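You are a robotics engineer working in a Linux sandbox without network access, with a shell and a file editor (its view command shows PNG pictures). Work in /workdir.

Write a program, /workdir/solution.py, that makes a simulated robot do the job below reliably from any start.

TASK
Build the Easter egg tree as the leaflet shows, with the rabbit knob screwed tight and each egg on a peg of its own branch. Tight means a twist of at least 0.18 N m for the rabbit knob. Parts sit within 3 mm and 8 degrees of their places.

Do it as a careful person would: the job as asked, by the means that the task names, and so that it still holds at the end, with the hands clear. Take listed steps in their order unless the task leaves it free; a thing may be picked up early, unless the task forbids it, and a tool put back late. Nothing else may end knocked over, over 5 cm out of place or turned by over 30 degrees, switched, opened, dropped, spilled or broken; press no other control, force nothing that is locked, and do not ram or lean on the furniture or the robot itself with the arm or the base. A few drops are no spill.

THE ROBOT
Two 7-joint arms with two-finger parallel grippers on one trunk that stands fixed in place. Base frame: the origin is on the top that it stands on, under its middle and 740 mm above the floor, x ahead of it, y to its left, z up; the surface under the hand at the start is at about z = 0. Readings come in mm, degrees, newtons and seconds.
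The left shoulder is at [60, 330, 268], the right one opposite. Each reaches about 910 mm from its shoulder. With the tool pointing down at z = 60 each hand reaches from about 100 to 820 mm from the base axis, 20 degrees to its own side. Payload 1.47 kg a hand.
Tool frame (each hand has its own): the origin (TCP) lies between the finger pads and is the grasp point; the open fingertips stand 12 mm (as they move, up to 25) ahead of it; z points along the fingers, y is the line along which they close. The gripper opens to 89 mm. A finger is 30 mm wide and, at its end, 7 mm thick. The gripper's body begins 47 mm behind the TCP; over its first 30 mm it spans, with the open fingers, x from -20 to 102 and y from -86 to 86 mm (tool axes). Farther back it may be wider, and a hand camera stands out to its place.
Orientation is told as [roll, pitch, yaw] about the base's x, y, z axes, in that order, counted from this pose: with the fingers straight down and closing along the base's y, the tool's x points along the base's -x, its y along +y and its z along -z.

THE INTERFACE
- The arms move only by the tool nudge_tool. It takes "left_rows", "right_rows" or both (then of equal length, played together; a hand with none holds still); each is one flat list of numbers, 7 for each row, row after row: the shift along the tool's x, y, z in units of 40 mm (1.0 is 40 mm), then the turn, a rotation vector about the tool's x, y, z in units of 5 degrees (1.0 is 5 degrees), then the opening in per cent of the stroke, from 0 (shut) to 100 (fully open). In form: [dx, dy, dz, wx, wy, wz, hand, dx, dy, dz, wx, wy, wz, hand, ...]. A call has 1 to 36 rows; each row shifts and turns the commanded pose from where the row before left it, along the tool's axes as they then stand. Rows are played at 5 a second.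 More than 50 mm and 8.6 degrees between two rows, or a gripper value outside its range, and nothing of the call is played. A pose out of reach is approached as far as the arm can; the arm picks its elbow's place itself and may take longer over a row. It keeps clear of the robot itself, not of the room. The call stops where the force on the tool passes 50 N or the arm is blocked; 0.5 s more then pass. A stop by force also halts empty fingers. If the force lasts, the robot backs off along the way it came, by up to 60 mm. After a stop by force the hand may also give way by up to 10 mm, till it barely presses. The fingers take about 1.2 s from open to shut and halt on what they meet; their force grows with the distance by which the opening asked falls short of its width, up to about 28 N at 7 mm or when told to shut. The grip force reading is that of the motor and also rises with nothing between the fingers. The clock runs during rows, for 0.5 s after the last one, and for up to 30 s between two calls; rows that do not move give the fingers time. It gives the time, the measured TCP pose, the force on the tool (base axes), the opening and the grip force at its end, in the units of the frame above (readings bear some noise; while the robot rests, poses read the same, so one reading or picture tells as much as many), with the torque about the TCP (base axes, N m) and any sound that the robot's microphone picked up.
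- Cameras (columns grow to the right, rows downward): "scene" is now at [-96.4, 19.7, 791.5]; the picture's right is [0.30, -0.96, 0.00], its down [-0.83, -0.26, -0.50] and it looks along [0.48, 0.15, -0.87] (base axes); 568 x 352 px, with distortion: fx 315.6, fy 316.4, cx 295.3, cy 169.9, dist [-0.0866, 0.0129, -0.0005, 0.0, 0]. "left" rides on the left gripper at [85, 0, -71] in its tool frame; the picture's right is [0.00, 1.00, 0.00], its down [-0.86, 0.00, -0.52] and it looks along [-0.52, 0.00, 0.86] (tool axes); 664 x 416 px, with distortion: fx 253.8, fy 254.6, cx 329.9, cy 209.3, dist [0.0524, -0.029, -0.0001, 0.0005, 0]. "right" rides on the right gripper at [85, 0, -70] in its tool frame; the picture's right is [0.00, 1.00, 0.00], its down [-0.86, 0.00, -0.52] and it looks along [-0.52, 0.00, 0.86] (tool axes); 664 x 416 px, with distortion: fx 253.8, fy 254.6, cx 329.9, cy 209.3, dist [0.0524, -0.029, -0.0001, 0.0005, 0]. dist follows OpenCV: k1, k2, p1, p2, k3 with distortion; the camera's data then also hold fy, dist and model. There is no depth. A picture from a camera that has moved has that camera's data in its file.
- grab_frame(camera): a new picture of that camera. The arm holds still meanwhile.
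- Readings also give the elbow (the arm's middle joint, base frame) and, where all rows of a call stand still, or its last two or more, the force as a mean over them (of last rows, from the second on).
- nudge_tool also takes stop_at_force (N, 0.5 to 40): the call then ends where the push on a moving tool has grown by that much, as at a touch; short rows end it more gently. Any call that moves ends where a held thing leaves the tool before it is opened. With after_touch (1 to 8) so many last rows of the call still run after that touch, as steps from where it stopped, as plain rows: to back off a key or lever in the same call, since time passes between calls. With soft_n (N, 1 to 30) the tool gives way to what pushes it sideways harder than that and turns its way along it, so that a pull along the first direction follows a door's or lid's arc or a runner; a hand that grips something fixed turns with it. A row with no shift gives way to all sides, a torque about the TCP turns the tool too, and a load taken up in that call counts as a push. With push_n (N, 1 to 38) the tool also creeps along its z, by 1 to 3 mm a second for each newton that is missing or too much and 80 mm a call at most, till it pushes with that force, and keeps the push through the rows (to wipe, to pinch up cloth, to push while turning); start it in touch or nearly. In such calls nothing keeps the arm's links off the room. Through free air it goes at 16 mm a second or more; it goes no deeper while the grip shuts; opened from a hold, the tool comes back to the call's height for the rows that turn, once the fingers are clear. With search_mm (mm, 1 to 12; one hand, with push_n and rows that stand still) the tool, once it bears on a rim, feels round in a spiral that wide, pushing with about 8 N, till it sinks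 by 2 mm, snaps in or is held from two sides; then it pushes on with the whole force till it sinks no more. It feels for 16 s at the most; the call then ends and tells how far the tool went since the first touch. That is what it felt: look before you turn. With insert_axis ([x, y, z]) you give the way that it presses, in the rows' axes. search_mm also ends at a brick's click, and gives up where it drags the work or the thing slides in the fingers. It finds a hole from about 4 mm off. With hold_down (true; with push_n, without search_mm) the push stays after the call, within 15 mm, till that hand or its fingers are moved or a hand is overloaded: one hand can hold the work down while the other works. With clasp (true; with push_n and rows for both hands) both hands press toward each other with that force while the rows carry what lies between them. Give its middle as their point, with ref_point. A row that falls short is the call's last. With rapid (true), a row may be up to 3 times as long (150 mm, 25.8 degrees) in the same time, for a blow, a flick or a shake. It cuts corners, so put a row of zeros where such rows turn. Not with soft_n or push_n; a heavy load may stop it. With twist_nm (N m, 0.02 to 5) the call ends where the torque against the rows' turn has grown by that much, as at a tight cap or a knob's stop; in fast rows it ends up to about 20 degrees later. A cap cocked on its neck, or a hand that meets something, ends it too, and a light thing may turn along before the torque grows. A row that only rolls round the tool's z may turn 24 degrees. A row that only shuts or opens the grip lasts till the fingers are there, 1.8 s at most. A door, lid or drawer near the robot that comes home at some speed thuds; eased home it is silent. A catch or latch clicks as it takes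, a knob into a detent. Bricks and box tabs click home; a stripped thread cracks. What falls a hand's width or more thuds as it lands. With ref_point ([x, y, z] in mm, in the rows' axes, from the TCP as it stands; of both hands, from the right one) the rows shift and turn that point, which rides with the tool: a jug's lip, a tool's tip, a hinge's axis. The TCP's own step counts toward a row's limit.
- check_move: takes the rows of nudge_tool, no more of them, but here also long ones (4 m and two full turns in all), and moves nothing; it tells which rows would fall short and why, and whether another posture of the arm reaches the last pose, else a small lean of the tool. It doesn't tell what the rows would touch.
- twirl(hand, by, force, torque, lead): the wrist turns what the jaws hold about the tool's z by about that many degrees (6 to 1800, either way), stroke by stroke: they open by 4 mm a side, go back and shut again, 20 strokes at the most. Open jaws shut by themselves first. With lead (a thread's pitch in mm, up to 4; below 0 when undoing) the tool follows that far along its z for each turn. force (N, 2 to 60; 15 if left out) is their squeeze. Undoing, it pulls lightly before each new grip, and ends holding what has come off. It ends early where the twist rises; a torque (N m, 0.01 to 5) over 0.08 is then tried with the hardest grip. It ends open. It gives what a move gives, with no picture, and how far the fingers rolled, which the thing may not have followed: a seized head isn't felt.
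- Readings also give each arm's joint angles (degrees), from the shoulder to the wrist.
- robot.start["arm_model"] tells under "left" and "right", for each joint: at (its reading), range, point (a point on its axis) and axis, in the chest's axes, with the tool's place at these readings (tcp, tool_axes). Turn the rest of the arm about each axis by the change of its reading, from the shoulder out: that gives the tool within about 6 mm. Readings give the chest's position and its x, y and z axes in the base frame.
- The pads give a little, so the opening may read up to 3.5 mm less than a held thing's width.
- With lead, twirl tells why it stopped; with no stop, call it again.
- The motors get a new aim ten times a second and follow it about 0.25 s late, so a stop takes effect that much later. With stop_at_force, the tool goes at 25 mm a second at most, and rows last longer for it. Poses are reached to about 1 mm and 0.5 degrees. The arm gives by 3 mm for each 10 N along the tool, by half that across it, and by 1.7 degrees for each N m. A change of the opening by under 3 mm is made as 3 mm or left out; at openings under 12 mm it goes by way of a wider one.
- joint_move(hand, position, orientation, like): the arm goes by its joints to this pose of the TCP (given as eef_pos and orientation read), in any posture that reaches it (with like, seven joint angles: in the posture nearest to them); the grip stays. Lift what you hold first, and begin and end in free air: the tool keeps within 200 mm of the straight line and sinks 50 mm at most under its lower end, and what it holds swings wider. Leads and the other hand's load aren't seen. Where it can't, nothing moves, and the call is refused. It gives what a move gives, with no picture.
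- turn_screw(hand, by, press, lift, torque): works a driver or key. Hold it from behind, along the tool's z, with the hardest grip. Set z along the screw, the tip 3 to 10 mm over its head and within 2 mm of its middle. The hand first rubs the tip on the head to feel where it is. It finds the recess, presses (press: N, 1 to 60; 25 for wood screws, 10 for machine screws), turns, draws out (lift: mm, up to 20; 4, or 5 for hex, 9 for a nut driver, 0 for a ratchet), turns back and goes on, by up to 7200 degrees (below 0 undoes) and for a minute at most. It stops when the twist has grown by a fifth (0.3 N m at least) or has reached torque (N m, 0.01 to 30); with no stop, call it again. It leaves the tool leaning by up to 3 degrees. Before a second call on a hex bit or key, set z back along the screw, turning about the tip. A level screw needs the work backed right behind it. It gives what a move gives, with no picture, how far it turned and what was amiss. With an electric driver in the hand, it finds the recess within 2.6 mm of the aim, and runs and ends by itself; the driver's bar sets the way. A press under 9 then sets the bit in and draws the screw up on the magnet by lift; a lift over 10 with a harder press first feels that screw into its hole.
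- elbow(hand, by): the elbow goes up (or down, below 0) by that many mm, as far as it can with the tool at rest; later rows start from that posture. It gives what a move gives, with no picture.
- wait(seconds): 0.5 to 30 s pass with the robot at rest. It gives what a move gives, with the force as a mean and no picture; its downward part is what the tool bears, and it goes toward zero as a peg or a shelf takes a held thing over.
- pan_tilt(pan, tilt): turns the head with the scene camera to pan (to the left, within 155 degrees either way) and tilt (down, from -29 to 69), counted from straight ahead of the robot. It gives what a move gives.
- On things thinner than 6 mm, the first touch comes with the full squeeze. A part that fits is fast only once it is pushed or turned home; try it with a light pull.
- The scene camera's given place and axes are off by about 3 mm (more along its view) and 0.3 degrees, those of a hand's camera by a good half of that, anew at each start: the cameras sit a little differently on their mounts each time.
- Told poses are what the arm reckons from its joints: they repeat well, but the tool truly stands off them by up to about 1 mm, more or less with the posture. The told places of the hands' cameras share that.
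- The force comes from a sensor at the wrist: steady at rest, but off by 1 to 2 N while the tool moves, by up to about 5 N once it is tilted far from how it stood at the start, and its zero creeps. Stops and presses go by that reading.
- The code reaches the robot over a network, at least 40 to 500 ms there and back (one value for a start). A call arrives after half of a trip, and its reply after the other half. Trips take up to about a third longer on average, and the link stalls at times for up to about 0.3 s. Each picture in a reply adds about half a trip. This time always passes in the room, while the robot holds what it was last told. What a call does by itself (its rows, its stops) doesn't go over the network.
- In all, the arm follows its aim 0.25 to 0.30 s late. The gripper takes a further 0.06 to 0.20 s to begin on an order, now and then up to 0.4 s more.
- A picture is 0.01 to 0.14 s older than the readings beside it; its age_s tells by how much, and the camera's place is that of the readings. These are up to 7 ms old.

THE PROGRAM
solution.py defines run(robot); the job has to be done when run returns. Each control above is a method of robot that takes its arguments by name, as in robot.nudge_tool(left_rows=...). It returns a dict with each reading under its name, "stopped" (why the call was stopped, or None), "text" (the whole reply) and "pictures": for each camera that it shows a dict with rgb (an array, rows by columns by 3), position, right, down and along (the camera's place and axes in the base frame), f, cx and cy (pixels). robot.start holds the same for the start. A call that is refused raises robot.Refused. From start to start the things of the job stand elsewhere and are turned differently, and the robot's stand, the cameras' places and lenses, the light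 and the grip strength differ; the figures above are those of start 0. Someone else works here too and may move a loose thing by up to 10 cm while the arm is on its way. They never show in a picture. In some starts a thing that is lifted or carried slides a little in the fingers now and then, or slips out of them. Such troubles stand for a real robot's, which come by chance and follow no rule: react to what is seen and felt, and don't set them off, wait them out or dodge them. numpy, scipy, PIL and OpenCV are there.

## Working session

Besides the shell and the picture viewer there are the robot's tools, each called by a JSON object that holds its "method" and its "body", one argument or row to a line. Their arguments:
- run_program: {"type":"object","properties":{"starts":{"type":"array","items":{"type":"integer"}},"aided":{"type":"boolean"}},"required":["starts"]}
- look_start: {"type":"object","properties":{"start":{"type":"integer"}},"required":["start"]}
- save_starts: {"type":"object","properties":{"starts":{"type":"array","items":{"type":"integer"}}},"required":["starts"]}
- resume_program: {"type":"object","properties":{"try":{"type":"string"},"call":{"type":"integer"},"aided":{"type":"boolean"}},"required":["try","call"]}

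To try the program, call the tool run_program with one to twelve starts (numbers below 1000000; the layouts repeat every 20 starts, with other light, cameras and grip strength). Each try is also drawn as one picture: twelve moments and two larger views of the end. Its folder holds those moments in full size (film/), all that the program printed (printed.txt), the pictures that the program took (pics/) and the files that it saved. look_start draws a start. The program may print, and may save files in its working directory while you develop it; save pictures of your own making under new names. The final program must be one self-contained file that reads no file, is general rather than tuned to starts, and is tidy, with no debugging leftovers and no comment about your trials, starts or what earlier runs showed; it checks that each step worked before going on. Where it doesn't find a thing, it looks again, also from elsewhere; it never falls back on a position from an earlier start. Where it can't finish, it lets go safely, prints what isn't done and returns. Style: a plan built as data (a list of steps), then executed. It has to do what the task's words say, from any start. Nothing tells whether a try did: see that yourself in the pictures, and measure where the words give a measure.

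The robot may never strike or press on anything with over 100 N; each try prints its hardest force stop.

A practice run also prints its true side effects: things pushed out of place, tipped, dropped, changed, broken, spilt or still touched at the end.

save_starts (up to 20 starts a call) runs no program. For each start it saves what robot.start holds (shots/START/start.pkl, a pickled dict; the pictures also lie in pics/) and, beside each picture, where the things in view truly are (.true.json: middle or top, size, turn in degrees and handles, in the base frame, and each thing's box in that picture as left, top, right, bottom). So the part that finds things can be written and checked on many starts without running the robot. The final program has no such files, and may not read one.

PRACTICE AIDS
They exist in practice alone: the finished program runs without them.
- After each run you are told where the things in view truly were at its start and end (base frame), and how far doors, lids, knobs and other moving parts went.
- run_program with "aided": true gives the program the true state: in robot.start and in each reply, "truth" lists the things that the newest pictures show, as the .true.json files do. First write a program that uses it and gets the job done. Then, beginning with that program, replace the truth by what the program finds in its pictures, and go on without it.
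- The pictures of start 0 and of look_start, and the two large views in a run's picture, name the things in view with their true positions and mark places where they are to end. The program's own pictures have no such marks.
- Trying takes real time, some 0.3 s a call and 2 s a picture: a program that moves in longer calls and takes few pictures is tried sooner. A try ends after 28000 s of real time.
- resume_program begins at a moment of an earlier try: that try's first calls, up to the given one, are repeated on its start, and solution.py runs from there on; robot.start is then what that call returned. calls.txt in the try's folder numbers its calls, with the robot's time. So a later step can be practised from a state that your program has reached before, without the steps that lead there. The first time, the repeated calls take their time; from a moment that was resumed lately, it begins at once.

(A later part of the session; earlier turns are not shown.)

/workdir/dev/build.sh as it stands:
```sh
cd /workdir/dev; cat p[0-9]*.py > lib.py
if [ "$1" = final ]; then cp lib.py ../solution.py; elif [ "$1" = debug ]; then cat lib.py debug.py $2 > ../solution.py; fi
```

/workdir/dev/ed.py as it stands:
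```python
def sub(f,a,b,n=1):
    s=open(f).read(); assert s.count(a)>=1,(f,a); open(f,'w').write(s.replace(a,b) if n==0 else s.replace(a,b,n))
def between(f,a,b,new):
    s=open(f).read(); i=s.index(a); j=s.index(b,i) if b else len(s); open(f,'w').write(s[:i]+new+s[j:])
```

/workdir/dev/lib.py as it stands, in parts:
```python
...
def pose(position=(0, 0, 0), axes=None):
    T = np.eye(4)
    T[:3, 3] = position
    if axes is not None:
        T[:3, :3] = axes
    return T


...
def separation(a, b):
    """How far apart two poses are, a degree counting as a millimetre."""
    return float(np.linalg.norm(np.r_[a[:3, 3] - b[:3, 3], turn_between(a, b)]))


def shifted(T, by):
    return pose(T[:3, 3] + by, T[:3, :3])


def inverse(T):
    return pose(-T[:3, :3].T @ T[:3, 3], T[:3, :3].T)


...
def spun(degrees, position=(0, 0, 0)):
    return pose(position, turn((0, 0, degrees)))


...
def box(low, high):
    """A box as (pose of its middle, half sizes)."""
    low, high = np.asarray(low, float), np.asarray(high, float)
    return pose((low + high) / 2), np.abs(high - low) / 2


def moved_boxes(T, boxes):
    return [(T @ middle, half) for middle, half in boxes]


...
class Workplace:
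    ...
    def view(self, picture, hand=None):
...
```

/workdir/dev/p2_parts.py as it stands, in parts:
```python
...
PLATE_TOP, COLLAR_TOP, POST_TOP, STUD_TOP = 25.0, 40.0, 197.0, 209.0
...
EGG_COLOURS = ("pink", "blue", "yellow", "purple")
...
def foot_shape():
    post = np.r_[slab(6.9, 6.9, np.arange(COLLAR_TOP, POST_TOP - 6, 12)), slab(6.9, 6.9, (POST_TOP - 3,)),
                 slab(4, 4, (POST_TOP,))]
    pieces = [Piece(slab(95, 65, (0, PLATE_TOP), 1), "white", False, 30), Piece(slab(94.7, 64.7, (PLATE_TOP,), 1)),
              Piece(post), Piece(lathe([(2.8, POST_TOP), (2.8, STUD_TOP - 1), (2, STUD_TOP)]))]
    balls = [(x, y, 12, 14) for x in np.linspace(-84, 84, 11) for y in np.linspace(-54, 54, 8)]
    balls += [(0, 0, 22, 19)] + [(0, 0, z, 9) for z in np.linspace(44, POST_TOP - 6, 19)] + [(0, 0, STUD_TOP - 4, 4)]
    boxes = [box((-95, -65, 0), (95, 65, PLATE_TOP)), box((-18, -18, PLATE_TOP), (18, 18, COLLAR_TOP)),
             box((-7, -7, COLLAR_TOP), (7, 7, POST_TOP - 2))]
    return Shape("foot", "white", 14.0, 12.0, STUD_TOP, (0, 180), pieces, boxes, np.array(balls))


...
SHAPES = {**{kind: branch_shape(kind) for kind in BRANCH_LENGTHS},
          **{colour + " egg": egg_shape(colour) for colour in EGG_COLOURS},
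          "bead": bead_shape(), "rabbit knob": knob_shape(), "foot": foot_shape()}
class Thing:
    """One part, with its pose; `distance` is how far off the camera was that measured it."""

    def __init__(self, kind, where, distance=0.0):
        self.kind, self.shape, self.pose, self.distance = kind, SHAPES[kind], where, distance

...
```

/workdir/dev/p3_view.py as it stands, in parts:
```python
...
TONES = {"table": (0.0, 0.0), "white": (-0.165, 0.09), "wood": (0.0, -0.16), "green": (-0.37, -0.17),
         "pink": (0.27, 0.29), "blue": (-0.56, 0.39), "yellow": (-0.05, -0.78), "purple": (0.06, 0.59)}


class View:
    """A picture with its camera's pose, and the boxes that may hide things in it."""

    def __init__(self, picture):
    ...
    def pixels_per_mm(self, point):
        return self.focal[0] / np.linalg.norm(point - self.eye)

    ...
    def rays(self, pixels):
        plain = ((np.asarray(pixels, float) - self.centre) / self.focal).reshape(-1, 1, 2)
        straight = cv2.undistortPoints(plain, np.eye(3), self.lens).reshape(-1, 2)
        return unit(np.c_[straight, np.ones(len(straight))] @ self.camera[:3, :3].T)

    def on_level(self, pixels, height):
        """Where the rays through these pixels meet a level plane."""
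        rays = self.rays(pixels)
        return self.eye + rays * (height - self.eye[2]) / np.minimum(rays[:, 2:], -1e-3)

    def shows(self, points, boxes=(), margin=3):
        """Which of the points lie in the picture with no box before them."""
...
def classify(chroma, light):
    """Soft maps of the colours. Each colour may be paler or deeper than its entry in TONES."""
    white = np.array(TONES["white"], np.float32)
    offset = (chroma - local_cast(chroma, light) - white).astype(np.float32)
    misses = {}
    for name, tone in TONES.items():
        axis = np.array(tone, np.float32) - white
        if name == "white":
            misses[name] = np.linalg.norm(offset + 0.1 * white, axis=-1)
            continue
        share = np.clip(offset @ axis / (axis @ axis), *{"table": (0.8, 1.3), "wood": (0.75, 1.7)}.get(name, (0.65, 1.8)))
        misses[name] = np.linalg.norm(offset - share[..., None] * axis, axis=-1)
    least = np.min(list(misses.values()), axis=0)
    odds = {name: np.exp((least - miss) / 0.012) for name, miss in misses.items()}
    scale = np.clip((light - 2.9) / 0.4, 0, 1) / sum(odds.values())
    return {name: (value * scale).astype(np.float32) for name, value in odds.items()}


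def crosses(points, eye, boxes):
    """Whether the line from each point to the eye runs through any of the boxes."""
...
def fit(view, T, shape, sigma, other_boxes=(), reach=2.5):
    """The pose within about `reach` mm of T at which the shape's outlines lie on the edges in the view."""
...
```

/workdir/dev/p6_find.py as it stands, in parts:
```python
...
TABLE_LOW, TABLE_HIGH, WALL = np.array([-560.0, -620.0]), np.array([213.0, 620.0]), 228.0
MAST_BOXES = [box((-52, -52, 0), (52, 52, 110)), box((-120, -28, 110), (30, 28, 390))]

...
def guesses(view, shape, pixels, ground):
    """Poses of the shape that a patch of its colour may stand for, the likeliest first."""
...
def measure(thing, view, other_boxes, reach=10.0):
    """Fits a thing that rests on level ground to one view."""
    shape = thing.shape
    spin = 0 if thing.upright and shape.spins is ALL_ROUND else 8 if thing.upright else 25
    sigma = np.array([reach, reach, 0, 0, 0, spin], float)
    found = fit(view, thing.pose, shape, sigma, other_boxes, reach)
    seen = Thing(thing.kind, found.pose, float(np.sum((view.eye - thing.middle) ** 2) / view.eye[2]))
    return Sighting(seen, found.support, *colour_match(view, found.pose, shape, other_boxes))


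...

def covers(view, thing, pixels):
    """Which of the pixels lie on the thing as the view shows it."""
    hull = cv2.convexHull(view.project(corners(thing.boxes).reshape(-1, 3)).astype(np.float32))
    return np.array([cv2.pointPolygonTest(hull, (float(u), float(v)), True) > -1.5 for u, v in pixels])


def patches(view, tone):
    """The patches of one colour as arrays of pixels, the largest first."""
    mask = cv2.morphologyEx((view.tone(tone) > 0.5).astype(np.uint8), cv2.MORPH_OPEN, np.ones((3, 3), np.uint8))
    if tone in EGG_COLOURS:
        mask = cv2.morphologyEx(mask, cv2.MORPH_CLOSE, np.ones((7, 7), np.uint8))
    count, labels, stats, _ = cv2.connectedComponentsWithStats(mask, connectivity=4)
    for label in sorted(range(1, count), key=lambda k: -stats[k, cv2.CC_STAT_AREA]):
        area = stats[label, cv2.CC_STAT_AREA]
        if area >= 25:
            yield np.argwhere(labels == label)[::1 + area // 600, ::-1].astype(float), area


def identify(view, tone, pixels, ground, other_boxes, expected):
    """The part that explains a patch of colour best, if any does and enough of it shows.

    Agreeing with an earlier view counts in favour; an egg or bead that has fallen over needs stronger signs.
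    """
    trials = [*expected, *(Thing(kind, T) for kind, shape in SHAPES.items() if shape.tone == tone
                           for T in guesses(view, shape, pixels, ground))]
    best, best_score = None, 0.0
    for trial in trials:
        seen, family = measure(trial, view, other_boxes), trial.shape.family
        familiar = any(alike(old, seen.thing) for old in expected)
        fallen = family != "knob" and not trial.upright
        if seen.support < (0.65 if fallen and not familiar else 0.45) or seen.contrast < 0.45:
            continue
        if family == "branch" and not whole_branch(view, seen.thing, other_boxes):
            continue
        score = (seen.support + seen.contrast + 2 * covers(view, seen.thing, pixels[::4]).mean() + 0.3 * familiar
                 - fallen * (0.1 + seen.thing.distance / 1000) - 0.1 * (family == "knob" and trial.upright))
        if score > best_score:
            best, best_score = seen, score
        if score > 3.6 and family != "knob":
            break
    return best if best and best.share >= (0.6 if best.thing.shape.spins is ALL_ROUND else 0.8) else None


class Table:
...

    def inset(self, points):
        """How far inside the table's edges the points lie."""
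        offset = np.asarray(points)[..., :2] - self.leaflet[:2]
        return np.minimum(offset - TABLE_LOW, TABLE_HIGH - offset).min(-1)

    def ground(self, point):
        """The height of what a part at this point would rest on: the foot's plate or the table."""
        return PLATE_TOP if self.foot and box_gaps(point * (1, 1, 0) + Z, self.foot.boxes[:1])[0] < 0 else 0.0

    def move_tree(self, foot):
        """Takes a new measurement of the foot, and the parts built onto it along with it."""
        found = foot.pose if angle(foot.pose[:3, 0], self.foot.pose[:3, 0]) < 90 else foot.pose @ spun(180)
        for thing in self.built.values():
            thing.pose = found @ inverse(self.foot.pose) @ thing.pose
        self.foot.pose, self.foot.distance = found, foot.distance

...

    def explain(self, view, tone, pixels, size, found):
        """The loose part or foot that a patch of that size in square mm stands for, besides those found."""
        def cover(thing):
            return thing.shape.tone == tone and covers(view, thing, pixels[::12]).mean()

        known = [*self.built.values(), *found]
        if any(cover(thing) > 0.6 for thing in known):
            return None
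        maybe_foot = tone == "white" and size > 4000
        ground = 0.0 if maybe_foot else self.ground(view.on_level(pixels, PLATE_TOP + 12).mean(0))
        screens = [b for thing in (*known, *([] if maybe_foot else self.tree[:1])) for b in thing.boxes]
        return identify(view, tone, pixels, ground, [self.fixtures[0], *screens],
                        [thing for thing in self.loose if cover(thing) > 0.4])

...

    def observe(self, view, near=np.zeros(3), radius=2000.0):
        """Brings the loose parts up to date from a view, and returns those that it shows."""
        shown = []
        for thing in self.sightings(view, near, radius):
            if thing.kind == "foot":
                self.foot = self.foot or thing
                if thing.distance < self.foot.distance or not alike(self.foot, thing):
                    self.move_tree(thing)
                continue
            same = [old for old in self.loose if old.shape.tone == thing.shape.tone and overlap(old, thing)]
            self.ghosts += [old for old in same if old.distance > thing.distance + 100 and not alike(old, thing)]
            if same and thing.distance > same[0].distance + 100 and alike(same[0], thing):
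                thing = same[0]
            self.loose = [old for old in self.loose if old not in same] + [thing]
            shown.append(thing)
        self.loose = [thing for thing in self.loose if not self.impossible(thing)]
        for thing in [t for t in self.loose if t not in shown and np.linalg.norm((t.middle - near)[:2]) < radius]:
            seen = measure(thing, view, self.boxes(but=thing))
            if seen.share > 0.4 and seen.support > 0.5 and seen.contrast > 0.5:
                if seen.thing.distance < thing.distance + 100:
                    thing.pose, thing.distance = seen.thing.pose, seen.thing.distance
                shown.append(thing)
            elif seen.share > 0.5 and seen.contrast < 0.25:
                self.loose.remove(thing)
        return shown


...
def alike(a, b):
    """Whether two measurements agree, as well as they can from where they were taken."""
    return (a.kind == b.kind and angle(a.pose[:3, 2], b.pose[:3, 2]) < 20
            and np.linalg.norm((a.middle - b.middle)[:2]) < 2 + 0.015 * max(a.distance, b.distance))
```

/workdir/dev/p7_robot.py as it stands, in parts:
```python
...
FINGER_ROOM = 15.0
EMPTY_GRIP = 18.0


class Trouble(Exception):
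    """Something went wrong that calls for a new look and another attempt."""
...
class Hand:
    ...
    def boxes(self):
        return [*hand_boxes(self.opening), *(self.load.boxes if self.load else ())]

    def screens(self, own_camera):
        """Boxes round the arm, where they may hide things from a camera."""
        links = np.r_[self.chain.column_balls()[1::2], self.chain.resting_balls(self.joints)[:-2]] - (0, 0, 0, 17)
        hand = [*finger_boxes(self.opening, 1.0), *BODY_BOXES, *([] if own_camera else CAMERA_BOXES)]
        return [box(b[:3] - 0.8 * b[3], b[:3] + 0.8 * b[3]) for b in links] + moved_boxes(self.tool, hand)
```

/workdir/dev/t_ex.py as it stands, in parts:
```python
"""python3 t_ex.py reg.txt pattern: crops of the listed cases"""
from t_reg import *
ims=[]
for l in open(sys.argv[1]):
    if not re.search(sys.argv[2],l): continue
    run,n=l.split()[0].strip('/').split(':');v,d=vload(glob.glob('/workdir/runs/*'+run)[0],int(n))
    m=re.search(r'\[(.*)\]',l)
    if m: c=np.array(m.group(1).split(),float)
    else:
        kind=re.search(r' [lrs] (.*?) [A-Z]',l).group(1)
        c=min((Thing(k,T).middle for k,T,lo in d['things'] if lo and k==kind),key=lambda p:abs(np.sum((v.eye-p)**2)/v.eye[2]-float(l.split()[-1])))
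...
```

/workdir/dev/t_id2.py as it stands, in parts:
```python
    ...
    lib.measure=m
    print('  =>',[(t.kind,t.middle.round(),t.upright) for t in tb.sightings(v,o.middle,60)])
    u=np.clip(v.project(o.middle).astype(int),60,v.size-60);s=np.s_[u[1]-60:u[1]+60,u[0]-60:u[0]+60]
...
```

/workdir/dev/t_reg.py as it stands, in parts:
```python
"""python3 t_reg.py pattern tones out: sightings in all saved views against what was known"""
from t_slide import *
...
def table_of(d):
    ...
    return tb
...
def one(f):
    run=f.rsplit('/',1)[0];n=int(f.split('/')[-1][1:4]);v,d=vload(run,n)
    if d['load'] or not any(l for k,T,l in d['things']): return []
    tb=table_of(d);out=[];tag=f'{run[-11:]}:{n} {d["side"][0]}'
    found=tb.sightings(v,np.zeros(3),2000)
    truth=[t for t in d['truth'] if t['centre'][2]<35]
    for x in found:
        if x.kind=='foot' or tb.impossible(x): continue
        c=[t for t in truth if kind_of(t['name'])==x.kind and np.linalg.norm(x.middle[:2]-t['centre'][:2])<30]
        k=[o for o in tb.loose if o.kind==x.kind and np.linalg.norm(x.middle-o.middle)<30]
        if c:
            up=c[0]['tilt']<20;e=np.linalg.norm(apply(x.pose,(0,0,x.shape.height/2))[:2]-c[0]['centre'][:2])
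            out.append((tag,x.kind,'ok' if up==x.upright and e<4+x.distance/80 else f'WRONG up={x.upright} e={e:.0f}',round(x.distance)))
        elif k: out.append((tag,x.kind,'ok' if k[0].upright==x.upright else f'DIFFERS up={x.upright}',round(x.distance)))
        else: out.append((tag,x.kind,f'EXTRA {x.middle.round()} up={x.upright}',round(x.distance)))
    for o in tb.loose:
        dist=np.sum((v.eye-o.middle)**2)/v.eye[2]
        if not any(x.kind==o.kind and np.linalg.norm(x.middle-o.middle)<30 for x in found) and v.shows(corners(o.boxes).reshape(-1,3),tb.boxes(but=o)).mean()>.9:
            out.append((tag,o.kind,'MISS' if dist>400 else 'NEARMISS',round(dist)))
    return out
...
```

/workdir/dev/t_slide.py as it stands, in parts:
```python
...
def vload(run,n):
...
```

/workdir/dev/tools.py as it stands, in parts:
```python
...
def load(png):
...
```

```bash
cd /workdir/dev; mkdir -p old4; cp p*.py old4/; cat > /tmp/e.py <<'EOF'
from ed import *
f='p6_find.py'
between(f,'def covers(view, thing, pixels):','def identify(','''def covers(view, thing, pixels):
    """Which of the pixels lie on the thing as the view shows it."""
    margin = 2 + 1 / view.pixels_per_mm(thing.middle)
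    return crosses(view.eye + 2000 * view.rays(pixels), view.eye, [(middle, half + margin) for middle, half in thing.boxes])


def patches(view, pixels, known=(), bridge=1):
    """The patches that some pixels make beside the known things, the largest first; gaps of `bridge` pixels are closed."""
    for thing in known:
        pixels = pixels[~covers(view, thing, pixels)] if pixels.size else pixels
    mask = np.zeros(view.light.shape, np.uint8)
    mask[pixels[:, 1], pixels[:, 0]] = 1
    for operation, size in ((cv2.MORPH_OPEN, 3), (cv2.MORPH_CLOSE, bridge | 1)):
        mask = cv2.morphologyEx(mask, operation, np.ones((size, size), np.uint8))
    _, labels, stats, _ = cv2.connectedComponentsWithStats(mask, connectivity=4)
    large = [label for label, area in enumerate(stats[:, cv2.CC_STAT_AREA]) if label and area >= 25]
    return sorted((np.argwhere(labels == label)[:, ::-1] for label in large), key=len, reverse=True)


def convincing(seen, support=0.45):
    return seen.support > support and seen.contrast > 0.45


''')
sub(f,'''for kind, shape in SHAPES.items() if shape.tone == tone
''','''for kind, shape in SHAPES.items() if shape.tone == tone and kind != "foot"
''')
sub(f,'if seen.support < (0.65 if fallen and not familiar else 0.45) or seen.contrast < 0.45:','if not convincing(seen, 0.65 if fallen and not familiar else 0.45):')
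between(f,'    def explain(self, view','    def observe(self','''    def coloured(self, view):
        """For each colour, the pixels that have it and look onto the table's top with no fixture or arm before it."""
        grid = np.dstack(np.meshgrid(*(np.arange(1.5, length, 4) for length in view.size)))
        spots = view.on_level(grid.reshape(-1, 2), 18)
        free = (self.inset(spots) > 5) & view.shows(spots, self.fixtures[:1], margin=0)
        free = cv2.resize(free.reshape(grid.shape[:2]).astype(np.uint8), view.size, interpolation=cv2.INTER_NEAREST)
        return {tone: np.argwhere(free & (view.tone(tone) > 0.5))[:, ::-1] for tone in (*EGG_COLOURS, "green", "white", "wood")}

    def observe_foot(self, view, white):
        """Brings the foot up to date from a view's white pixels; the parts built onto it hide some of it."""
        shape, bridges = SHAPES["foot"], [1]
        if self.foot:
            riding = [b for thing in self.built.values() for b in moved_boxes(inverse(self.foot.pose), thing.boxes)]
            shape = shape._replace(boxes=shape.boxes + riding)
            bridges += [int(45 * view.pixels_per_mm(self.foot.middle))] * bool(riding)
            seen = measure(Thing("foot", self.foot.pose, shape=shape), view, self.fixtures[:1])
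            if convincing(seen):
                if seen.share > 0.8 and seen.thing.distance < self.foot.distance:
                    self.move_tree(seen.thing)
                return
        for pixels in (patch for bridge in bridges for patch in patches(view, white, bridge=bridge)):
            for T in guesses(view, shape, pixels, 0.0):
                seen = measure(Thing("foot", T, shape=shape), view, self.fixtures[:1])
                if convincing(seen) and seen.share > 0.8:
                    self.foot = self.foot or seen.thing
                    self.move_tree(seen.thing)
                    return

    def sightings(self, view, coloured, near, radius):
        """The loose parts that a view's coloured pixels stand for, within a radius of a point."""
        found = []
        for tone, pixels in coloured.items():
            bridge = 7 if tone in EGG_COLOURS else 1
            queue = patches(view, pixels, [thing for thing in self.tree if thing.shape.tone == tone], bridge)
            for patch in queue:
                sample = patch[::1 + len(patch) // 600].astype(float)
                middle = view.on_level(sample, 18).mean(0)
                if len(patch) < 200 * view.pixels_per_mm(middle) ** 2 or np.linalg.norm((middle - near)[:2]) > radius:
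                    continue
                screens = [self.fixtures[0], *(b for thing in (*self.tree, *found) for b in thing.boxes)]
                expected = [thing for thing in self.loose
                            if thing.shape.tone == tone and covers(view, thing, sample).mean() > 0.4]
                seen = identify(view, tone, sample, self.ground(view.on_level(sample, PLATE_TOP + 12).mean(0)), screens, expected)
                if seen and covers(view, seen.thing, sample).mean() > 0.2:
                    found.append(seen.thing)
                    queue += patches(view, patch, [seen.thing], bridge)
        return [thing for thing in found
                if not any(alike(ghost, thing) and thing.distance > ghost.distance - 50 for ghost in self.ghosts)]

''')
between(f,'        shown = []\n        for thing in self.sightings(view, near, radius):','            same = [old','''        shown, coloured = [], self.coloured(view)
        self.observe_foot(view, coloured["white"])
        for thing in self.sightings(view, coloured, near, radius):
''')
sub(f,'if seen.share > 0.4 and seen.support > 0.5 and seen.contrast > 0.5:','if seen.share > 0.4 and convincing(seen, 0.5):')
sub(f,'''    found = fit(view, thing.pose, shape, sigma, other_boxes, reach)
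''','''    found = fit(view, thing.pose, shape, sigma, other_boxes, reach)
''')
sub('p2_parts.py','''    def __init__(self, kind, where, distance=0.0):
        self.kind, self.shape, self.pose, self.distance = kind, SHAPES[kind], where, distance''','''    def __init__(self, kind, where, distance=0.0, shape=None):
        self.kind, self.shape, self.pose, self.distance = kind, shape or SHAPES[kind], where, distance''')
sub('p2_parts.py','box((-7, -7, COLLAR_TOP), (7, 7, POST_TOP - 2))]','box((-7, -7, COLLAR_TOP), (7, 7, POST_TOP - 2)), box((-2.5, -2.5, POST_TOP), (2.5, 2.5, STUD_TOP))]')
sub('p7_robot.py','''        return [box(b[:3] - 0.8 * b[3], b[:3] + 0.8 * b[3]) for b in links] + moved_boxes(self.tool, hand)''','''        flange = box(self.chain.shoulder * (1, 1, 0) - (66, 66, 0), self.chain.shoulder * (1, 1, 0) + (66, 66, 25))
        return [flange, *(box(b[:3] - 0.8 * b[3], b[:3] + 0.8 * b[3]) for b in links), *moved_boxes(self.tool, hand)]''')
sub('p3_view.py','''        axis = np.array(tone, np.float32) - white
        if name == "white":
            misses[name] = np.linalg.norm(offset + 0.1 * white, axis=-1)
            continue
        share = np.clip(offset @ axis / (axis @ axis), *{"table": (0.8, 1.3), "wood": (0.75, 1.7)}.get(name, (0.65, 1.8)))
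''','''        axis = np.array(SHADED_WHITE if name == "white" else tone, np.float32) - white
        share = np.clip(offset @ axis / (axis @ axis), *DEPTHS.get(name, (0.65, 1.8)))
''')
sub('p3_view.py','''"purple": (0.06, 0.59)}
''','''"purple": (0.06, 0.59)}
# White takes on the table's brown in the shade. A colour's depth is counted from white.
SHADED_WHITE = (-0.10, -0.02)
DEPTHS = {"white": (0.1, 1.0), "table": (0.8, 1.3), "wood": (0.75, 1.7)}
''')
sub('t_reg.py','found=tb.sightings(v,np.zeros(3),2000)','''v.screens=v.screens+[box((-6,y-66,0),(126,y+66,25)) for y in (330,-330)]
    col=tb.coloured(v);f0=tb.foot and tb.foot.pose.copy()
    if tb.foot:
        tb.observe_foot(v,col['white'])
        if separation(f0,tb.foot.pose)>4: out.append((tag,'foot',f'MOVED {separation(f0,tb.foot.pose):.0f}',0))
    found=tb.sightings(v,col,np.zeros(3),2000)''')
EOF
PYTHONPATH=. python3 /tmp/e.py; sh build.sh; export OMP_NUM_THREADS=1 OPENBLAS_NUM_THREADS=1; time python3 t_reg.py 020,021 reg1.txt; grep -v " ok " reg1.txt | cut -c1-100 | head -90; cat t_det2.py
```

```text
417 [(('bead', 'EXTRA'), 1), (('bead', 'ok'), 181), (('branch', 'MISS'), 5), (('branch', 'NEARMISS'), 1), (('branch', 'ok'), 148), (('egg', 'EXTRA'), 2), (('egg', 'ok'), 812), (('foot', 'MOVED'), 2), (('knob', 'EXTRA'), 12), (('knob', 'MISS'), 2), (('knob', 'NEARMISS'), 3), (('knob', 'WRONG'), 1), (('knob', 'ok'), 92)]
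/020_start0:4 s rabbit knob EXTRA [ -16. -328.   16.] up=False 902
/020_start0:4 s rabbit knob EXTRA [-14. 334.  16.] up=False 907
/020_start0:20 l short branch MISS 746
/020_start0:249 s rabbit knob EXTRA [ -18. -327.   16.] up=False 902
/020_start0:249 s rabbit knob EXTRA [-16. 335.  16.] up=False 907
/020_start0:282 l rabbit knob EXTRA [258. 783.  16.] up=False 1712
/020_start0:291 s yellow egg EXTRA [477. -66.  22.] up=True 1176
/020_start0:291 s rabbit knob EXTRA [ -18. -327.   16.] up=False 902
/020_start0:291 s rabbit knob EXTRA [-16. 335.  16.] up=False 907
/020_start8:7 l shortest branch MISS 467
/020_start8:40 r rabbit knob EXTRA [  64. -272.   16.] up=False 1219
021_start21:326 r rabbit knob EXTRA [ 286. -751.   16.] up=False 2015
021_start22:25 r shortest branch MISS 614
021_start22:124 r rabbit knob EXTRA [ -33. -338.   16.] up=False 1555
021_start23:23 l short branch MISS 637
021_start23:40 l pink egg EXTRA [132. 678.  19.] up=False 2093
021_start23:101 l shortest branch MISS 818
021_start24:54 l long branch NEARMISS 318
021_start24:58 s bead EXTRA [510. 115.  42.] up=True 1179
021_start28:97 l rabbit knob MISS 856
021_start28:264 l rabbit knob EXTRA [206. -10.  14.] up=True 208
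021_start28:271 l rabbit knob WRONG up=False e=19 228
021_start28:295 s rabbit knob EXTRA [202. -15.  14.] up=True 877
021_start28:295 s rabbit knob MISS 943
021_start31:11 r foot MOVED 61 0
021_start31:13 r foot MOVED 61 0
021_start31:306 r rabbit knob NEARMISS 251
021_start31:344 r rabbit knob NEARMISS 286
021_start31:364 r rabbit knob NEARMISS 313
from t_det import *
NAME={'egg tree foot':'foot','wooden bead':'bead'}
def kind_of(n): return NAME.get(n,n.replace(' peg','').replace('wooden ',''))
def truth_of(i):
    out=[]
    for s in ('scene','left','right'):
        for t in json.load(open(f'../shots/{i}/pics/000_{s}.true.json'))['things']:
            if not any(t['name']==o['name'] and t['centre']==o['centre'] for o in out): out.append(t)
    return out
def compare(things,truth):
    msg=[];errs=[];left=list(things)
    for t in truth:
        k=kind_of(t['name']);c=[x for x in left if x.kind==k and np.linalg.norm(x.middle[:2]-t['centre'][:2])<25]
        if not c: msg.append(f"MISS {k} {t['centre']}");continue
        x=c[0];left.remove(x);e=np.linalg.norm(x.middle[:2]-t['centre'][:2]);errs.append(e)
        if x.upright==(k=='rabbit knob'): msg.append(f'ATT {k} d={x.distance:.0f}')
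        if x.shape.spins is not ALL_ROUND and abs((heading(x.pose[:3,0])-t['yaw']+90)%180-90)>3: msg.append(f'YAW {k}')
    return msg+[f'EXTRA {x.kind} {x.middle.round()} up={x.upright} d={x.distance:.0f}' for x in left],np.round(sorted(errs)[-3:],1)
if __name__=='__main__':
  for i in map(int,sys.argv[1:] or range(20)):
    st=pickle.load(open(f'../shots/{i}/start.pkl','rb'));V=views_of(st)
    tb=Table(find_leaflet(V.values()));t=time.time()
    for v in V.values(): tb.observe(v)
    print(i,len(tb.things()),round(time.time()-t,1),*compare(tb.things(),truth_of(i)))
real	1m47.003s
user	3m18.023s
sys	0m11.224s
```

```bash
cd /workdir/dev; sed -i 's/tb.sightings(v,o.middle,60)/tb.sightings(v,tb.coloured(v),o.middle,60)/' t_id2.py; python3 t_id2.py 021_start28:271:white 021_start28:97:white; python3 t_ex.py reg1.txt 'EXTRA|branch (NEAR)?MISS'
```

```text
021_start28:271:white [204.9   -5.47  16.  ] False
   rabbit knob ly [205.  -5.  16.] -> [207.9  -8.2  16. ] sup 0.53 col 0.92 con 0.83 sh 1.00 d 228
  => [('rabbit knob', array([208.,  -8.,  16.]), np.False_)]
021_start28:97:white [204.72 -10.2   13.56] True
   rabbit knob up [205. -10.  14.] -> [205.1  -7.8  13.6] sup 0.71 col 0.57 con 0.39 sh 1.00 d 856
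  => []
```

View /workdir/pics/z.png

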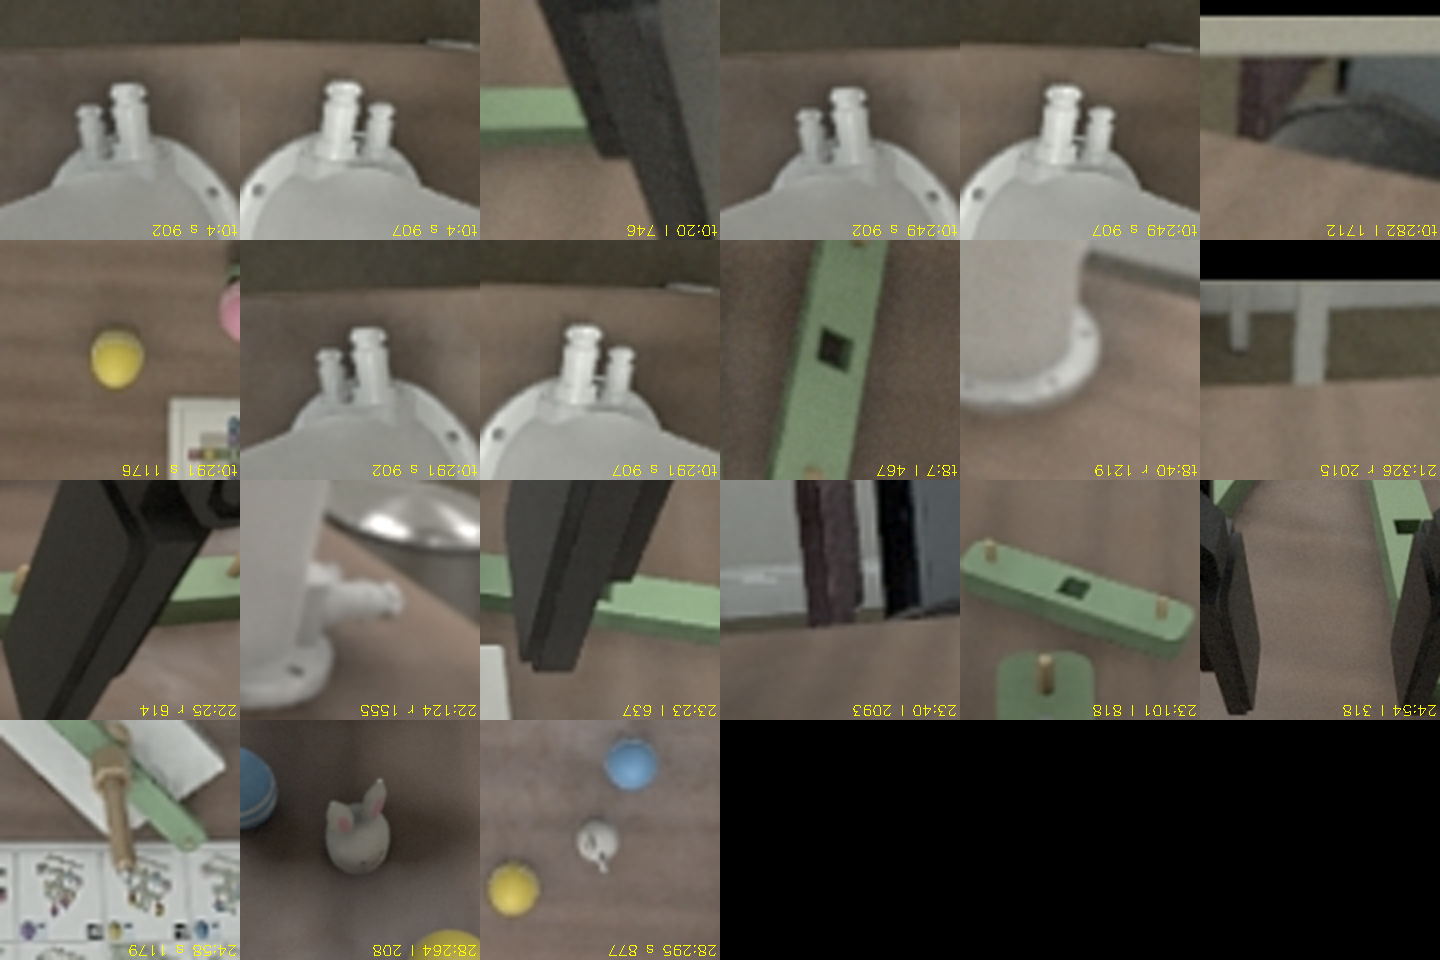

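```bash
cd /workdir/dev; cat > /tmp/e.py <<'EOF'
from ed import *
f='p6_find.py'
between(f,'def covers(view, thing, pixels):','    mask = np.zeros','''def covers(view, boxes, pixels):
    """Which of the pixels lie on the boxes as the view shows them."""
    if not boxes or not pixels.size:
        return np.zeros(len(pixels), bool)
    margin = 2 + 1 / view.pixels_per_mm(boxes[0][0][:3, 3])
    return crosses(view.eye + 2000 * view.rays(pixels), view.eye, [(middle, half + margin) for middle, half in boxes])


def patches(view, pixels, boxes=(), bridge=1):
    """The patches that some pixels make beside the boxes, the largest first; gaps of `bridge` pixels are closed."""
    pixels = pixels[~covers(view, boxes, pixels)]
''')
sub(f,'covers(view, seen.thing, pixels[::4])','covers(view, seen.thing.boxes, pixels[::4])')
between(f,'    trials = [*expected','    best, best_score','''    trials = []
    for region in (pixels, *(pixels[covers(view, old.boxes, pixels)] for old in expected)):
        trials = trials or [Thing(kind, T) for kind, shape in SHAPES.items() if shape.tone == tone and kind != "foot"
                            for T in guesses(view, shape, region, ground)]
''')
sub(f,'for trial in trials:','for trial in (*expected, *trials):')
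sub(f,'''            queue = patches(view, pixels, [thing for thing in self.tree if thing.shape.tone == tone], bridge)
''','''            queue = patches(view, pixels, self.tree_boxes(tone), bridge)
''')
sub(f,'covers(view, thing, sample).mean() > 0.4]','covers(view, thing.boxes, sample).mean() > 0.15]')
sub(f,'if seen and covers(view, seen.thing, sample).mean() > 0.2:','if seen and seen.thing.distance < FARTHEST:')
sub(f,'queue += patches(view, patch, [seen.thing], bridge)','queue += patches(view, patch, seen.thing.boxes, bridge)')
sub(f,'    def inset(self, points):','''    def tree_boxes(self, tone):
        """The boxes of the post, and of what else on the tree has that colour."""
        post = self.foot.boxes[1:] if self.foot else []
        return [*(b for thing in self.tree if thing.shape.tone == tone for b in thing.boxes), *post]

    def inset(self, points):''')
sub(f,'MAST_BOXES = [','FARTHEST = 1450.0\nMAST_BOXES = [')
sub('p7_robot.py','''        flange = box(self.chain.shoulder * (1, 1, 0) - (66, 66, 0), self.chain.shoulder * (1, 1, 0) + (66, 66, 25))
        return [flange, *''','''        base = moved_boxes(pose(self.chain.shoulder * (1, 1, 0)), BASE_BOXES)
        return [*base, *''')
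sub('p7_robot.py','EMPTY_GRIP = 18.0\n','EMPTY_GRIP = 18.0\n# The flange of an arm and the plugs behind it, counted from the table under the shoulder.\nBASE_BOXES = [box((-72, -72, 0), (72, 72, 25)), box((-120, -35, 0), (0, 35, 75))]\n')
sub('t_reg.py','[box((-6,y-66,0),(126,y+66,25)) for y in (330,-330)]','[b for y in (330,-330) for b in moved_boxes(pose((60,y,0)),BASE_BOXES)]')
EOF
PYTHONPATH=. python3 /tmp/e.py; sh build.sh; export OMP_NUM_THREADS=1 OPENBLAS_NUM_THREADS=1; time python3 t_reg.py 020,021 reg1.txt; grep -v " ok " reg1.txt | cut -c1-100 | head -90; cat t_det.py | head -20; python3 t_det2.py
```

```text
417 [(('bead', 'MISS'), 12), (('bead', 'ok'), 164), (('branch', 'MISS'), 20), (('branch', 'NEARMISS'), 1), (('branch', 'ok'), 129), (('egg', 'EXTRA'), 1), (('egg', 'MISS'), 18), (('egg', 'ok'), 773), (('foot', 'MOVED'), 2), (('knob', 'EXTRA'), 2), (('knob', 'MISS'), 2), (('knob', 'NEARMISS'), 3), (('knob', 'ok'), 91)]
/020_start0:20 l short branch MISS 746
/020_start0:39 l long branch MISS 1714
/020_start0:62 r purple egg MISS 1929
/020_start0:291 s yellow egg EXTRA [477. -66.  22.] up=True 1176
/020_start8:5 s shortest branch MISS 1459
/020_start8:5 s bead MISS 1492
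/020_start8:7 l shortest branch MISS 467
/020_start8:19 l pink egg MISS 1480
/020_start8:19 l pink egg MISS 1793
/020_start8:19 l purple egg MISS 2072
/020_start8:22 r blue egg MISS 1557
/020_start8:43 l blue egg MISS 1555
/020_start8:74 s bead MISS 1491
/020_start8:74 s shortest branch MISS 1458
/020_start8:76 s shortest branch MISS 1458
/020_start8:76 s bead MISS 1491
/020_start8:78 s shortest branch MISS 1458
/020_start8:78 s bead MISS 1491
/020_start8:80 s shortest branch MISS 1458
/020_start8:80 s bead MISS 1491
/020_start8:82 s shortest branch MISS 1458
/020_start8:82 s bead MISS 1491
/020_start8:84 s shortest branch MISS 1458
/020_start8:84 s bead MISS 1491
/020_start8:86 s shortest branch MISS 1458
/020_start8:86 s bead MISS 1491
/020_start8:88 s shortest branch MISS 1458
/020_start8:88 s bead MISS 1491
021_start21:4 s yellow egg MISS 1637
021_start22:5 s purple egg MISS 1490
021_start22:25 r shortest branch MISS 614
021_start22:43 r bead MISS 3923
021_start22:43 r pink egg MISS 3119
021_start23:23 l short branch MISS 637
021_start23:101 l shortest branch MISS 818
021_start24:5 s long branch MISS 1457
021_start24:54 l long branch NEARMISS 318
021_start24:60 l yellow egg MISS 1494
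021_start24:162 r yellow egg MISS 1550
021_start28:5 s shortest branch MISS 1451
021_start28:5 s bead MISS 1492
021_start28:19 l pink egg MISS 1478
021_start28:19 l pink egg MISS 1788
021_start28:19 l purple egg MISS 2059
021_start28:22 r blue egg MISS 1550
021_start28:43 l blue egg MISS 1554
021_start28:43 l yellow egg MISS 1760
021_start28:97 l rabbit knob MISS 856
021_start28:166 s bead MISS 1490
021_start28:166 s shortest branch MISS 1456
021_start28:264 l rabbit knob EXTRA [206. -10.  14.] up=True 208
021_start28:295 s rabbit knob EXTRA [202. -15.  14.] up=True 877
021_start28:295 s rabbit knob MISS 943
021_start28:390 r purple egg MISS 1671
021_start31:11 r foot MOVED 61 0
021_start31:13 r foot MOVED 61 0
021_start31:35 l long branch MISS 1497
021_start31:39 l shortest branch MISS 3061
021_start31:306 r rabbit knob NEARMISS 251
021_start31:344 r rabbit knob NEARMISS 286
021_start31:364 r rabbit knob NEARMISS 313
from vt import *
def arm_screens(st):
    chest=pose(st['chest position'],np.array(st['chest axes']).T);out=[0]
    for s in ('left','right'):
        c=Chain(st['arm_model'][s],chest)
        B=np.r_[c.column_balls()[1::2],c.resting_balls(np.array(st[s+'_joint angles']))]-(0,0,0,17)
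        out.append((s,[box(b[:3]-b[3]*.9,b[:3]+b[3]*.9) for b in B],moved_boxes(toolpose(st,s),finger_boxes(88.8,2)+BODY_BOXES),moved_boxes(toolpose(st,s),CAMERA_BOXES)))
    return out
def views_of(st):
    A=arm_screens(st);V={}
    for s in ('scene','left','right'):
        v=View(st['pictures'][s])
        if s!='scene': v.camera=toolpose(st,s)@calibrate(v,toolpose(st,s),88.8)
        v.screens=MAST_BOXES+[b for n,l,h,c in A[1:] for b in l+h+(c if n!=s else [])]
        v.table_tone=table_tone(v);V[s]=v
    return V
if __name__=='__main__':
  ims=[];strips=[]
  for i in range(20):
    st=pickle.load(open(f'../shots/{i}/start.pkl','rb'));V=views_of(st)
0 16 2.4 ['MISS blue egg [137.0, -42.0, 25.0]', 'EXTRA rabbit knob [225. 111.  16.] up=False d=408'] [1.6 1.8 3.7]
1 14 2.3 ['MISS long branch [252.0, 326.0, 13.0]', 'MISS bead [226.0, -419.0, 17.0]', 'MISS blue egg [237.0, -578.0, 25.0]', 'EXTRA rabbit knob [ 305. -307.   16.] up=False d=420'] [3.4 3.6 4.9]
2 16 3.1 ['MISS shortest branch [212.0, 419.0, 13.0]', 'EXTRA rabbit knob [428.  73.  16.] up=False d=389'] [2.3 2.3 2.5]
3 17 2.3 ['EXTRA rabbit knob [ 466. -258.   16.] up=False d=479'] [2.5 2.5 2.6]
4 17 2.3 ['EXTRA rabbit knob [ 355. -164.   16.] up=False d=350'] [1.8 2.1 2.5]
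5 17 2.8 ['EXTRA rabbit knob [ 451. -158.   16.] up=False d=456'] [1.9 2.  2.5]
6 17 2.4 ['EXTRA rabbit knob [205. -50.  16.] up=False d=882'] [3.1 3.2 3.5]
7 16 2.7 ['MISS long branch [547.0, 393.0, 13.0]', 'EXTRA rabbit knob [449. -53.  16.] up=False d=347'] [6.7 6.8 7. ]
8 14 2.2 ['MISS longest branch [502.0, 405.0, 13.0]', 'MISS long branch [183.0, 480.0, 13.0]', 'MISS blue egg [141.0, 16.0, 25.0]', 'EXTRA rabbit knob [257.  79.  16.] up=False d=416'] [1.9 2.1 7.8]
9 16 2.4 ['MISS long branch [475.0, 408.0, 13.0]', 'MISS short branch [166.0, 49.0, 13.0]', 'EXTRA rabbit knob [ 227. -412.   16.] up=False d=1104', 'EXTRA rabbit knob [-14. 335.  16.] up=False d=904'] [2.  2.3 2.4]
10 15 2.8 ['MISS long branch [321.0, 482.0, 13.0]', 'MISS bead [115.0, -14.0, 17.0]', 'EXTRA rabbit knob [184.  80.  16.] up=False d=864'] [3.2 3.2 4.5]
11 17 2.5 ['MISS long branch [273.0, 619.0, 13.0]', 'EXTRA rabbit knob [ 313. -312.   16.] up=False d=392', 'EXTRA rabbit knob [-18. 331.  16.] up=False d=889'] [6.2 6.6 7. ]
12 15 2.4 ['MISS long branch [372.0, 333.0, 13.0]'] [2.1 2.2 2.9]
13 14 2.5 ['MISS pink egg [319.0, -456.0, 25.0]', 'MISS long branch [520.0, 483.0, 13.0]'] [ 1.7  2.4 16. ]
14 15 2.0 ['MISS long branch [179.0, 456.0, 13.0]', 'MISS shortest branch [328.0, 627.0, 13.0]', 'EXTRA rabbit knob [411. 246.  16.] up=False d=349'] [11.  11.4 11.6]
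15 16 3.9 ['MISS long branch [198.0, 512.0, 13.0]', 'EXTRA rabbit knob [491. 166.  16.] up=False d=377'] [6.9 7.1 8. ]
16 16 3.0 [] [4.9 5.  5.6]
17 16 3.0 ['MISS long branch [274.0, 477.0, 13.0]', 'EXTRA rabbit knob [236.  27.  16.] up=False d=897'] [2.8 3.  3.9]
18 16 2.9 ['MISS blue egg [217.0, -370.0, 25.0]', 'MISS purple egg [261.0, -543.0, 25.0]', 'EXTRA rabbit knob [ -8. 328.  16.] up=False d=919', 'EXTRA rabbit knob [ 440. -381.   16.] up=False d=435'] [2.2 2.5 5.3]
19 16 3.8 ['MISS longest branch [414.0, 521.0, 13.0]', 'EXTRA rabbit knob [387. -71.  16.] up=False d=428'] [2.4 3.2 3.4]
real	1m51.257s
user	3m25.684s
sys	0m12.557s
```

```bash
cd /workdir/dev; sed -i 's/^FARTHEST = 1450.0/FARTHEST = 1700.0/' p6_find.py; sed -i "s/v.screens=MAST_BOXES+/v.screens=MAST_BOXES+[b for y in (330,-330) for b in moved_boxes(pose((60,y,0)),BASE_BOXES)]+/" t_det.py; sh build.sh; cat > t_mv.py <<'EOF'
from t_reg import *
for f in sorted(glob.glob('/workdir/runs/02[01]*/v*.pkl')):
    run=f.rsplit('/',1)[0];n=int(f.split('/')[-1][1:4]);d=pickle.load(open(f,'rb'))
    if d['side']!='scene': continue
    v,d=vload(run,n);tb=table_of(d)
    if not tb.foot: continue
    f0=tb.foot.pose.copy();tb.move_tree(Thing('foot',shifted(f0@spun(20),(60,-50,0))));t=time.time()
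    tb.observe_foot(v,tb.coloured(v)['white'])
    print(run[-11:],n,len(tb.built),round(separation(f0,tb.foot.pose),1),round(time.time()-t,1))
EOF
python3 t_mv.py | awk '{printf "%s | ", $0} END {print ""}'; cat det_new.txt | cut -c1-200
```

```text
/020_start0 4 0 2.6 0.5 | /020_start0 249 11 80.6 0.4 | /020_start0 291 13 80.6 0.5 | /020_start0 345 16 80.6 0.3 | /020_start8 5 0 1.8 0.3 | /020_start8 74 0 8.3 0.4 | /020_start8 76 0 8.3 0.6 | /020_start8 78 0 8.3 0.4 | /020_start8 80 0 8.3 0.4 | /020_start8 82 0 8.3 0.3 | /020_start8 84 0 8.3 0.4 | /020_start8 86 0 8.3 0.3 | /020_start8 88 0 8.3 0.3 | 021_start21 4 0 4.0 0.3 | 021_start21 346 16 80.6 0.3 | 021_start22 5 0 80.6 0.3 | 021_start23 5 0 0.6 0.4 | 021_start23 404 16 2.1 0.4 | 021_start24 5 0 9.8 0.3 | 021_start24 58 2 80.6 0.3 | 021_start24 409 16 80.6 0.3 | 021_start28 5 0 1.6 0.3 | 021_start28 166 2 80.6 0.3 | 021_start28 268 7 4.9 0.3 | 021_start28 295 7 4.9 0.4 | 021_start28 542 16 80.6 0.3 | 021_start31 5 0 1.9 0.3 | 021_start31 17 0 5.3 0.3 | 021_start31 132 6 80.6 0.3 | 021_start31 368 16 3.8 0.3 | 
0 15 1.9 ['MISS blue egg [137.0, -42.0, 25.0]', 'MISS short branch [284.0, 345.0, 13.0]', 'EXTRA rabbit knob [225. 111.  16.] up=False d=408'] [1.7 1.8 3.7]
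1 14 1.6 ['MISS long branch [252.0, 326.0, 13.0]', 'MISS bead [226.0, -419.0, 17.0]', 'MISS blue egg [237.0, -578.0, 25.0]', 'EXTRA rabbit knob [ 304. -307.   16.] up=False d=424'] [3.5 4.1 4.9]
2 16 2.1 ['MISS blue egg [181.0, -316.0, 25.0]', 'MISS shortest branch [212.0, 419.0, 13.0]', 'EXTRA bead [ 516. -251.   16.] up=False d=801', 'EXTRA rabbit knob [429.  74.  16.] up=False d=389'] [2.7
3 15 1.8 ['MISS longest branch [389.0, 312.0, 13.0]', 'MISS shortest branch [279.0, 387.0, 13.0]', 'EXTRA rabbit knob [ 465. -259.   16.] up=False d=480'] [2.6 2.8 3.9]
4 15 1.8 ['MISS longest branch [341.0, 311.0, 13.0]', 'MISS shortest branch [363.0, 376.0, 13.0]', 'EXTRA rabbit knob [ 355. -164.   16.] up=False d=352'] [2.9 3.4 3.5]
5 15 1.8 ['MISS longest branch [389.0, 262.0, 13.0]', 'MISS long branch [372.0, 437.0, 13.0]', 'EXTRA rabbit knob [ 451. -158.   16.] up=False d=456'] [1.9 3.  6.5]
6 17 2.0 ['EXTRA rabbit knob [211. -54.  16.] up=False d=880'] [4.8 5.4 6.3]
7 15 2.2 ['MISS longest branch [315.0, 308.0, 13.0]', 'MISS purple egg [222.0, -309.0, 25.0]', 'EXTRA rabbit knob [450. -53.  16.] up=False d=347'] [6.6 8.4 8.8]
8 14 1.9 ['MISS longest branch [502.0, 405.0, 13.0]', 'MISS long branch [183.0, 480.0, 13.0]', 'MISS blue egg [141.0, 16.0, 25.0]', 'EXTRA rabbit knob [257.  78.  16.] up=False d=410'] [3.1 5.2 7.8]
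9 13 1.9 ['MISS long branch [475.0, 408.0, 13.0]', 'MISS short branch [166.0, 49.0, 13.0]', 'MISS purple egg [159.0, -333.0, 25.0]'] [2.  3.7 4.1]
10 13 2.0 ['MISS pink egg [255.0, -357.0, 25.0]', 'MISS long branch [321.0, 482.0, 13.0]', 'MISS bead [115.0, -14.0, 17.0]', 'MISS blue egg [238.0, -428.0, 25.0]', 'EXTRA rabbit knob [186.  80.  16.] 
11 15 1.7 ['MISS long branch [273.0, 619.0, 13.0]', 'MISS short branch [293.0, 366.0, 13.0]', 'MISS shortest branch [350.0, 480.0, 13.0]', 'EXTRA rabbit knob [ 317. -312.   16.] up=False d=388', 'EXTR
12 15 1.6 ['MISS long branch [372.0, 333.0, 13.0]'] [2.1 2.2 2.9]
13 14 1.6 ['MISS pink egg [319.0, -456.0, 25.0]', 'MISS long branch [520.0, 483.0, 13.0]'] [ 1.8  2.9 15.9]
14 13 1.6 ['MISS longest branch [345.0, 331.0, 13.0]', 'MISS pink egg [225.0, -358.0, 25.0]', 'MISS long branch [179.0, 456.0, 13.0]', 'MISS shortest branch [328.0, 627.0, 13.0]', 'EXTRA rabbit knob [
15 16 2.7 ['MISS long branch [198.0, 512.0, 13.0]', 'EXTRA rabbit knob [491. 166.  16.] up=False d=392'] [6.9 8.  8.4]
16 17 1.7 ['EXTRA rabbit knob [ 654. -433.   16.] up=False d=1684'] [4.1 5.  5.6]
17 14 2.0 ['MISS long branch [274.0, 477.0, 13.0]', 'MISS short branch [193.0, 226.0, 13.0]', 'MISS purple egg [313.0, -383.0, 25.0]', 'EXTRA rabbit knob [236.  26.  16.] up=False d=898'] [2.3 2.8 5.1
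18 15 2.2 ['MISS blue egg [217.0, -370.0, 25.0]', 'MISS purple egg [261.0, -543.0, 25.0]', 'EXTRA rabbit knob [ 441. -381.   16.] up=False d=429'] [2.5 3.6 6. ]
19 14 1.7 ['MISS longest branch [414.0, 521.0, 13.0]', 'MISS long branch [388.0, 427.0, 13.0]', 'MISS shortest branch [315.0, 303.0, 13.0]', 'EXTRA rabbit knob [387. -71.  16.] up=False d=428'] [2.8 3
```

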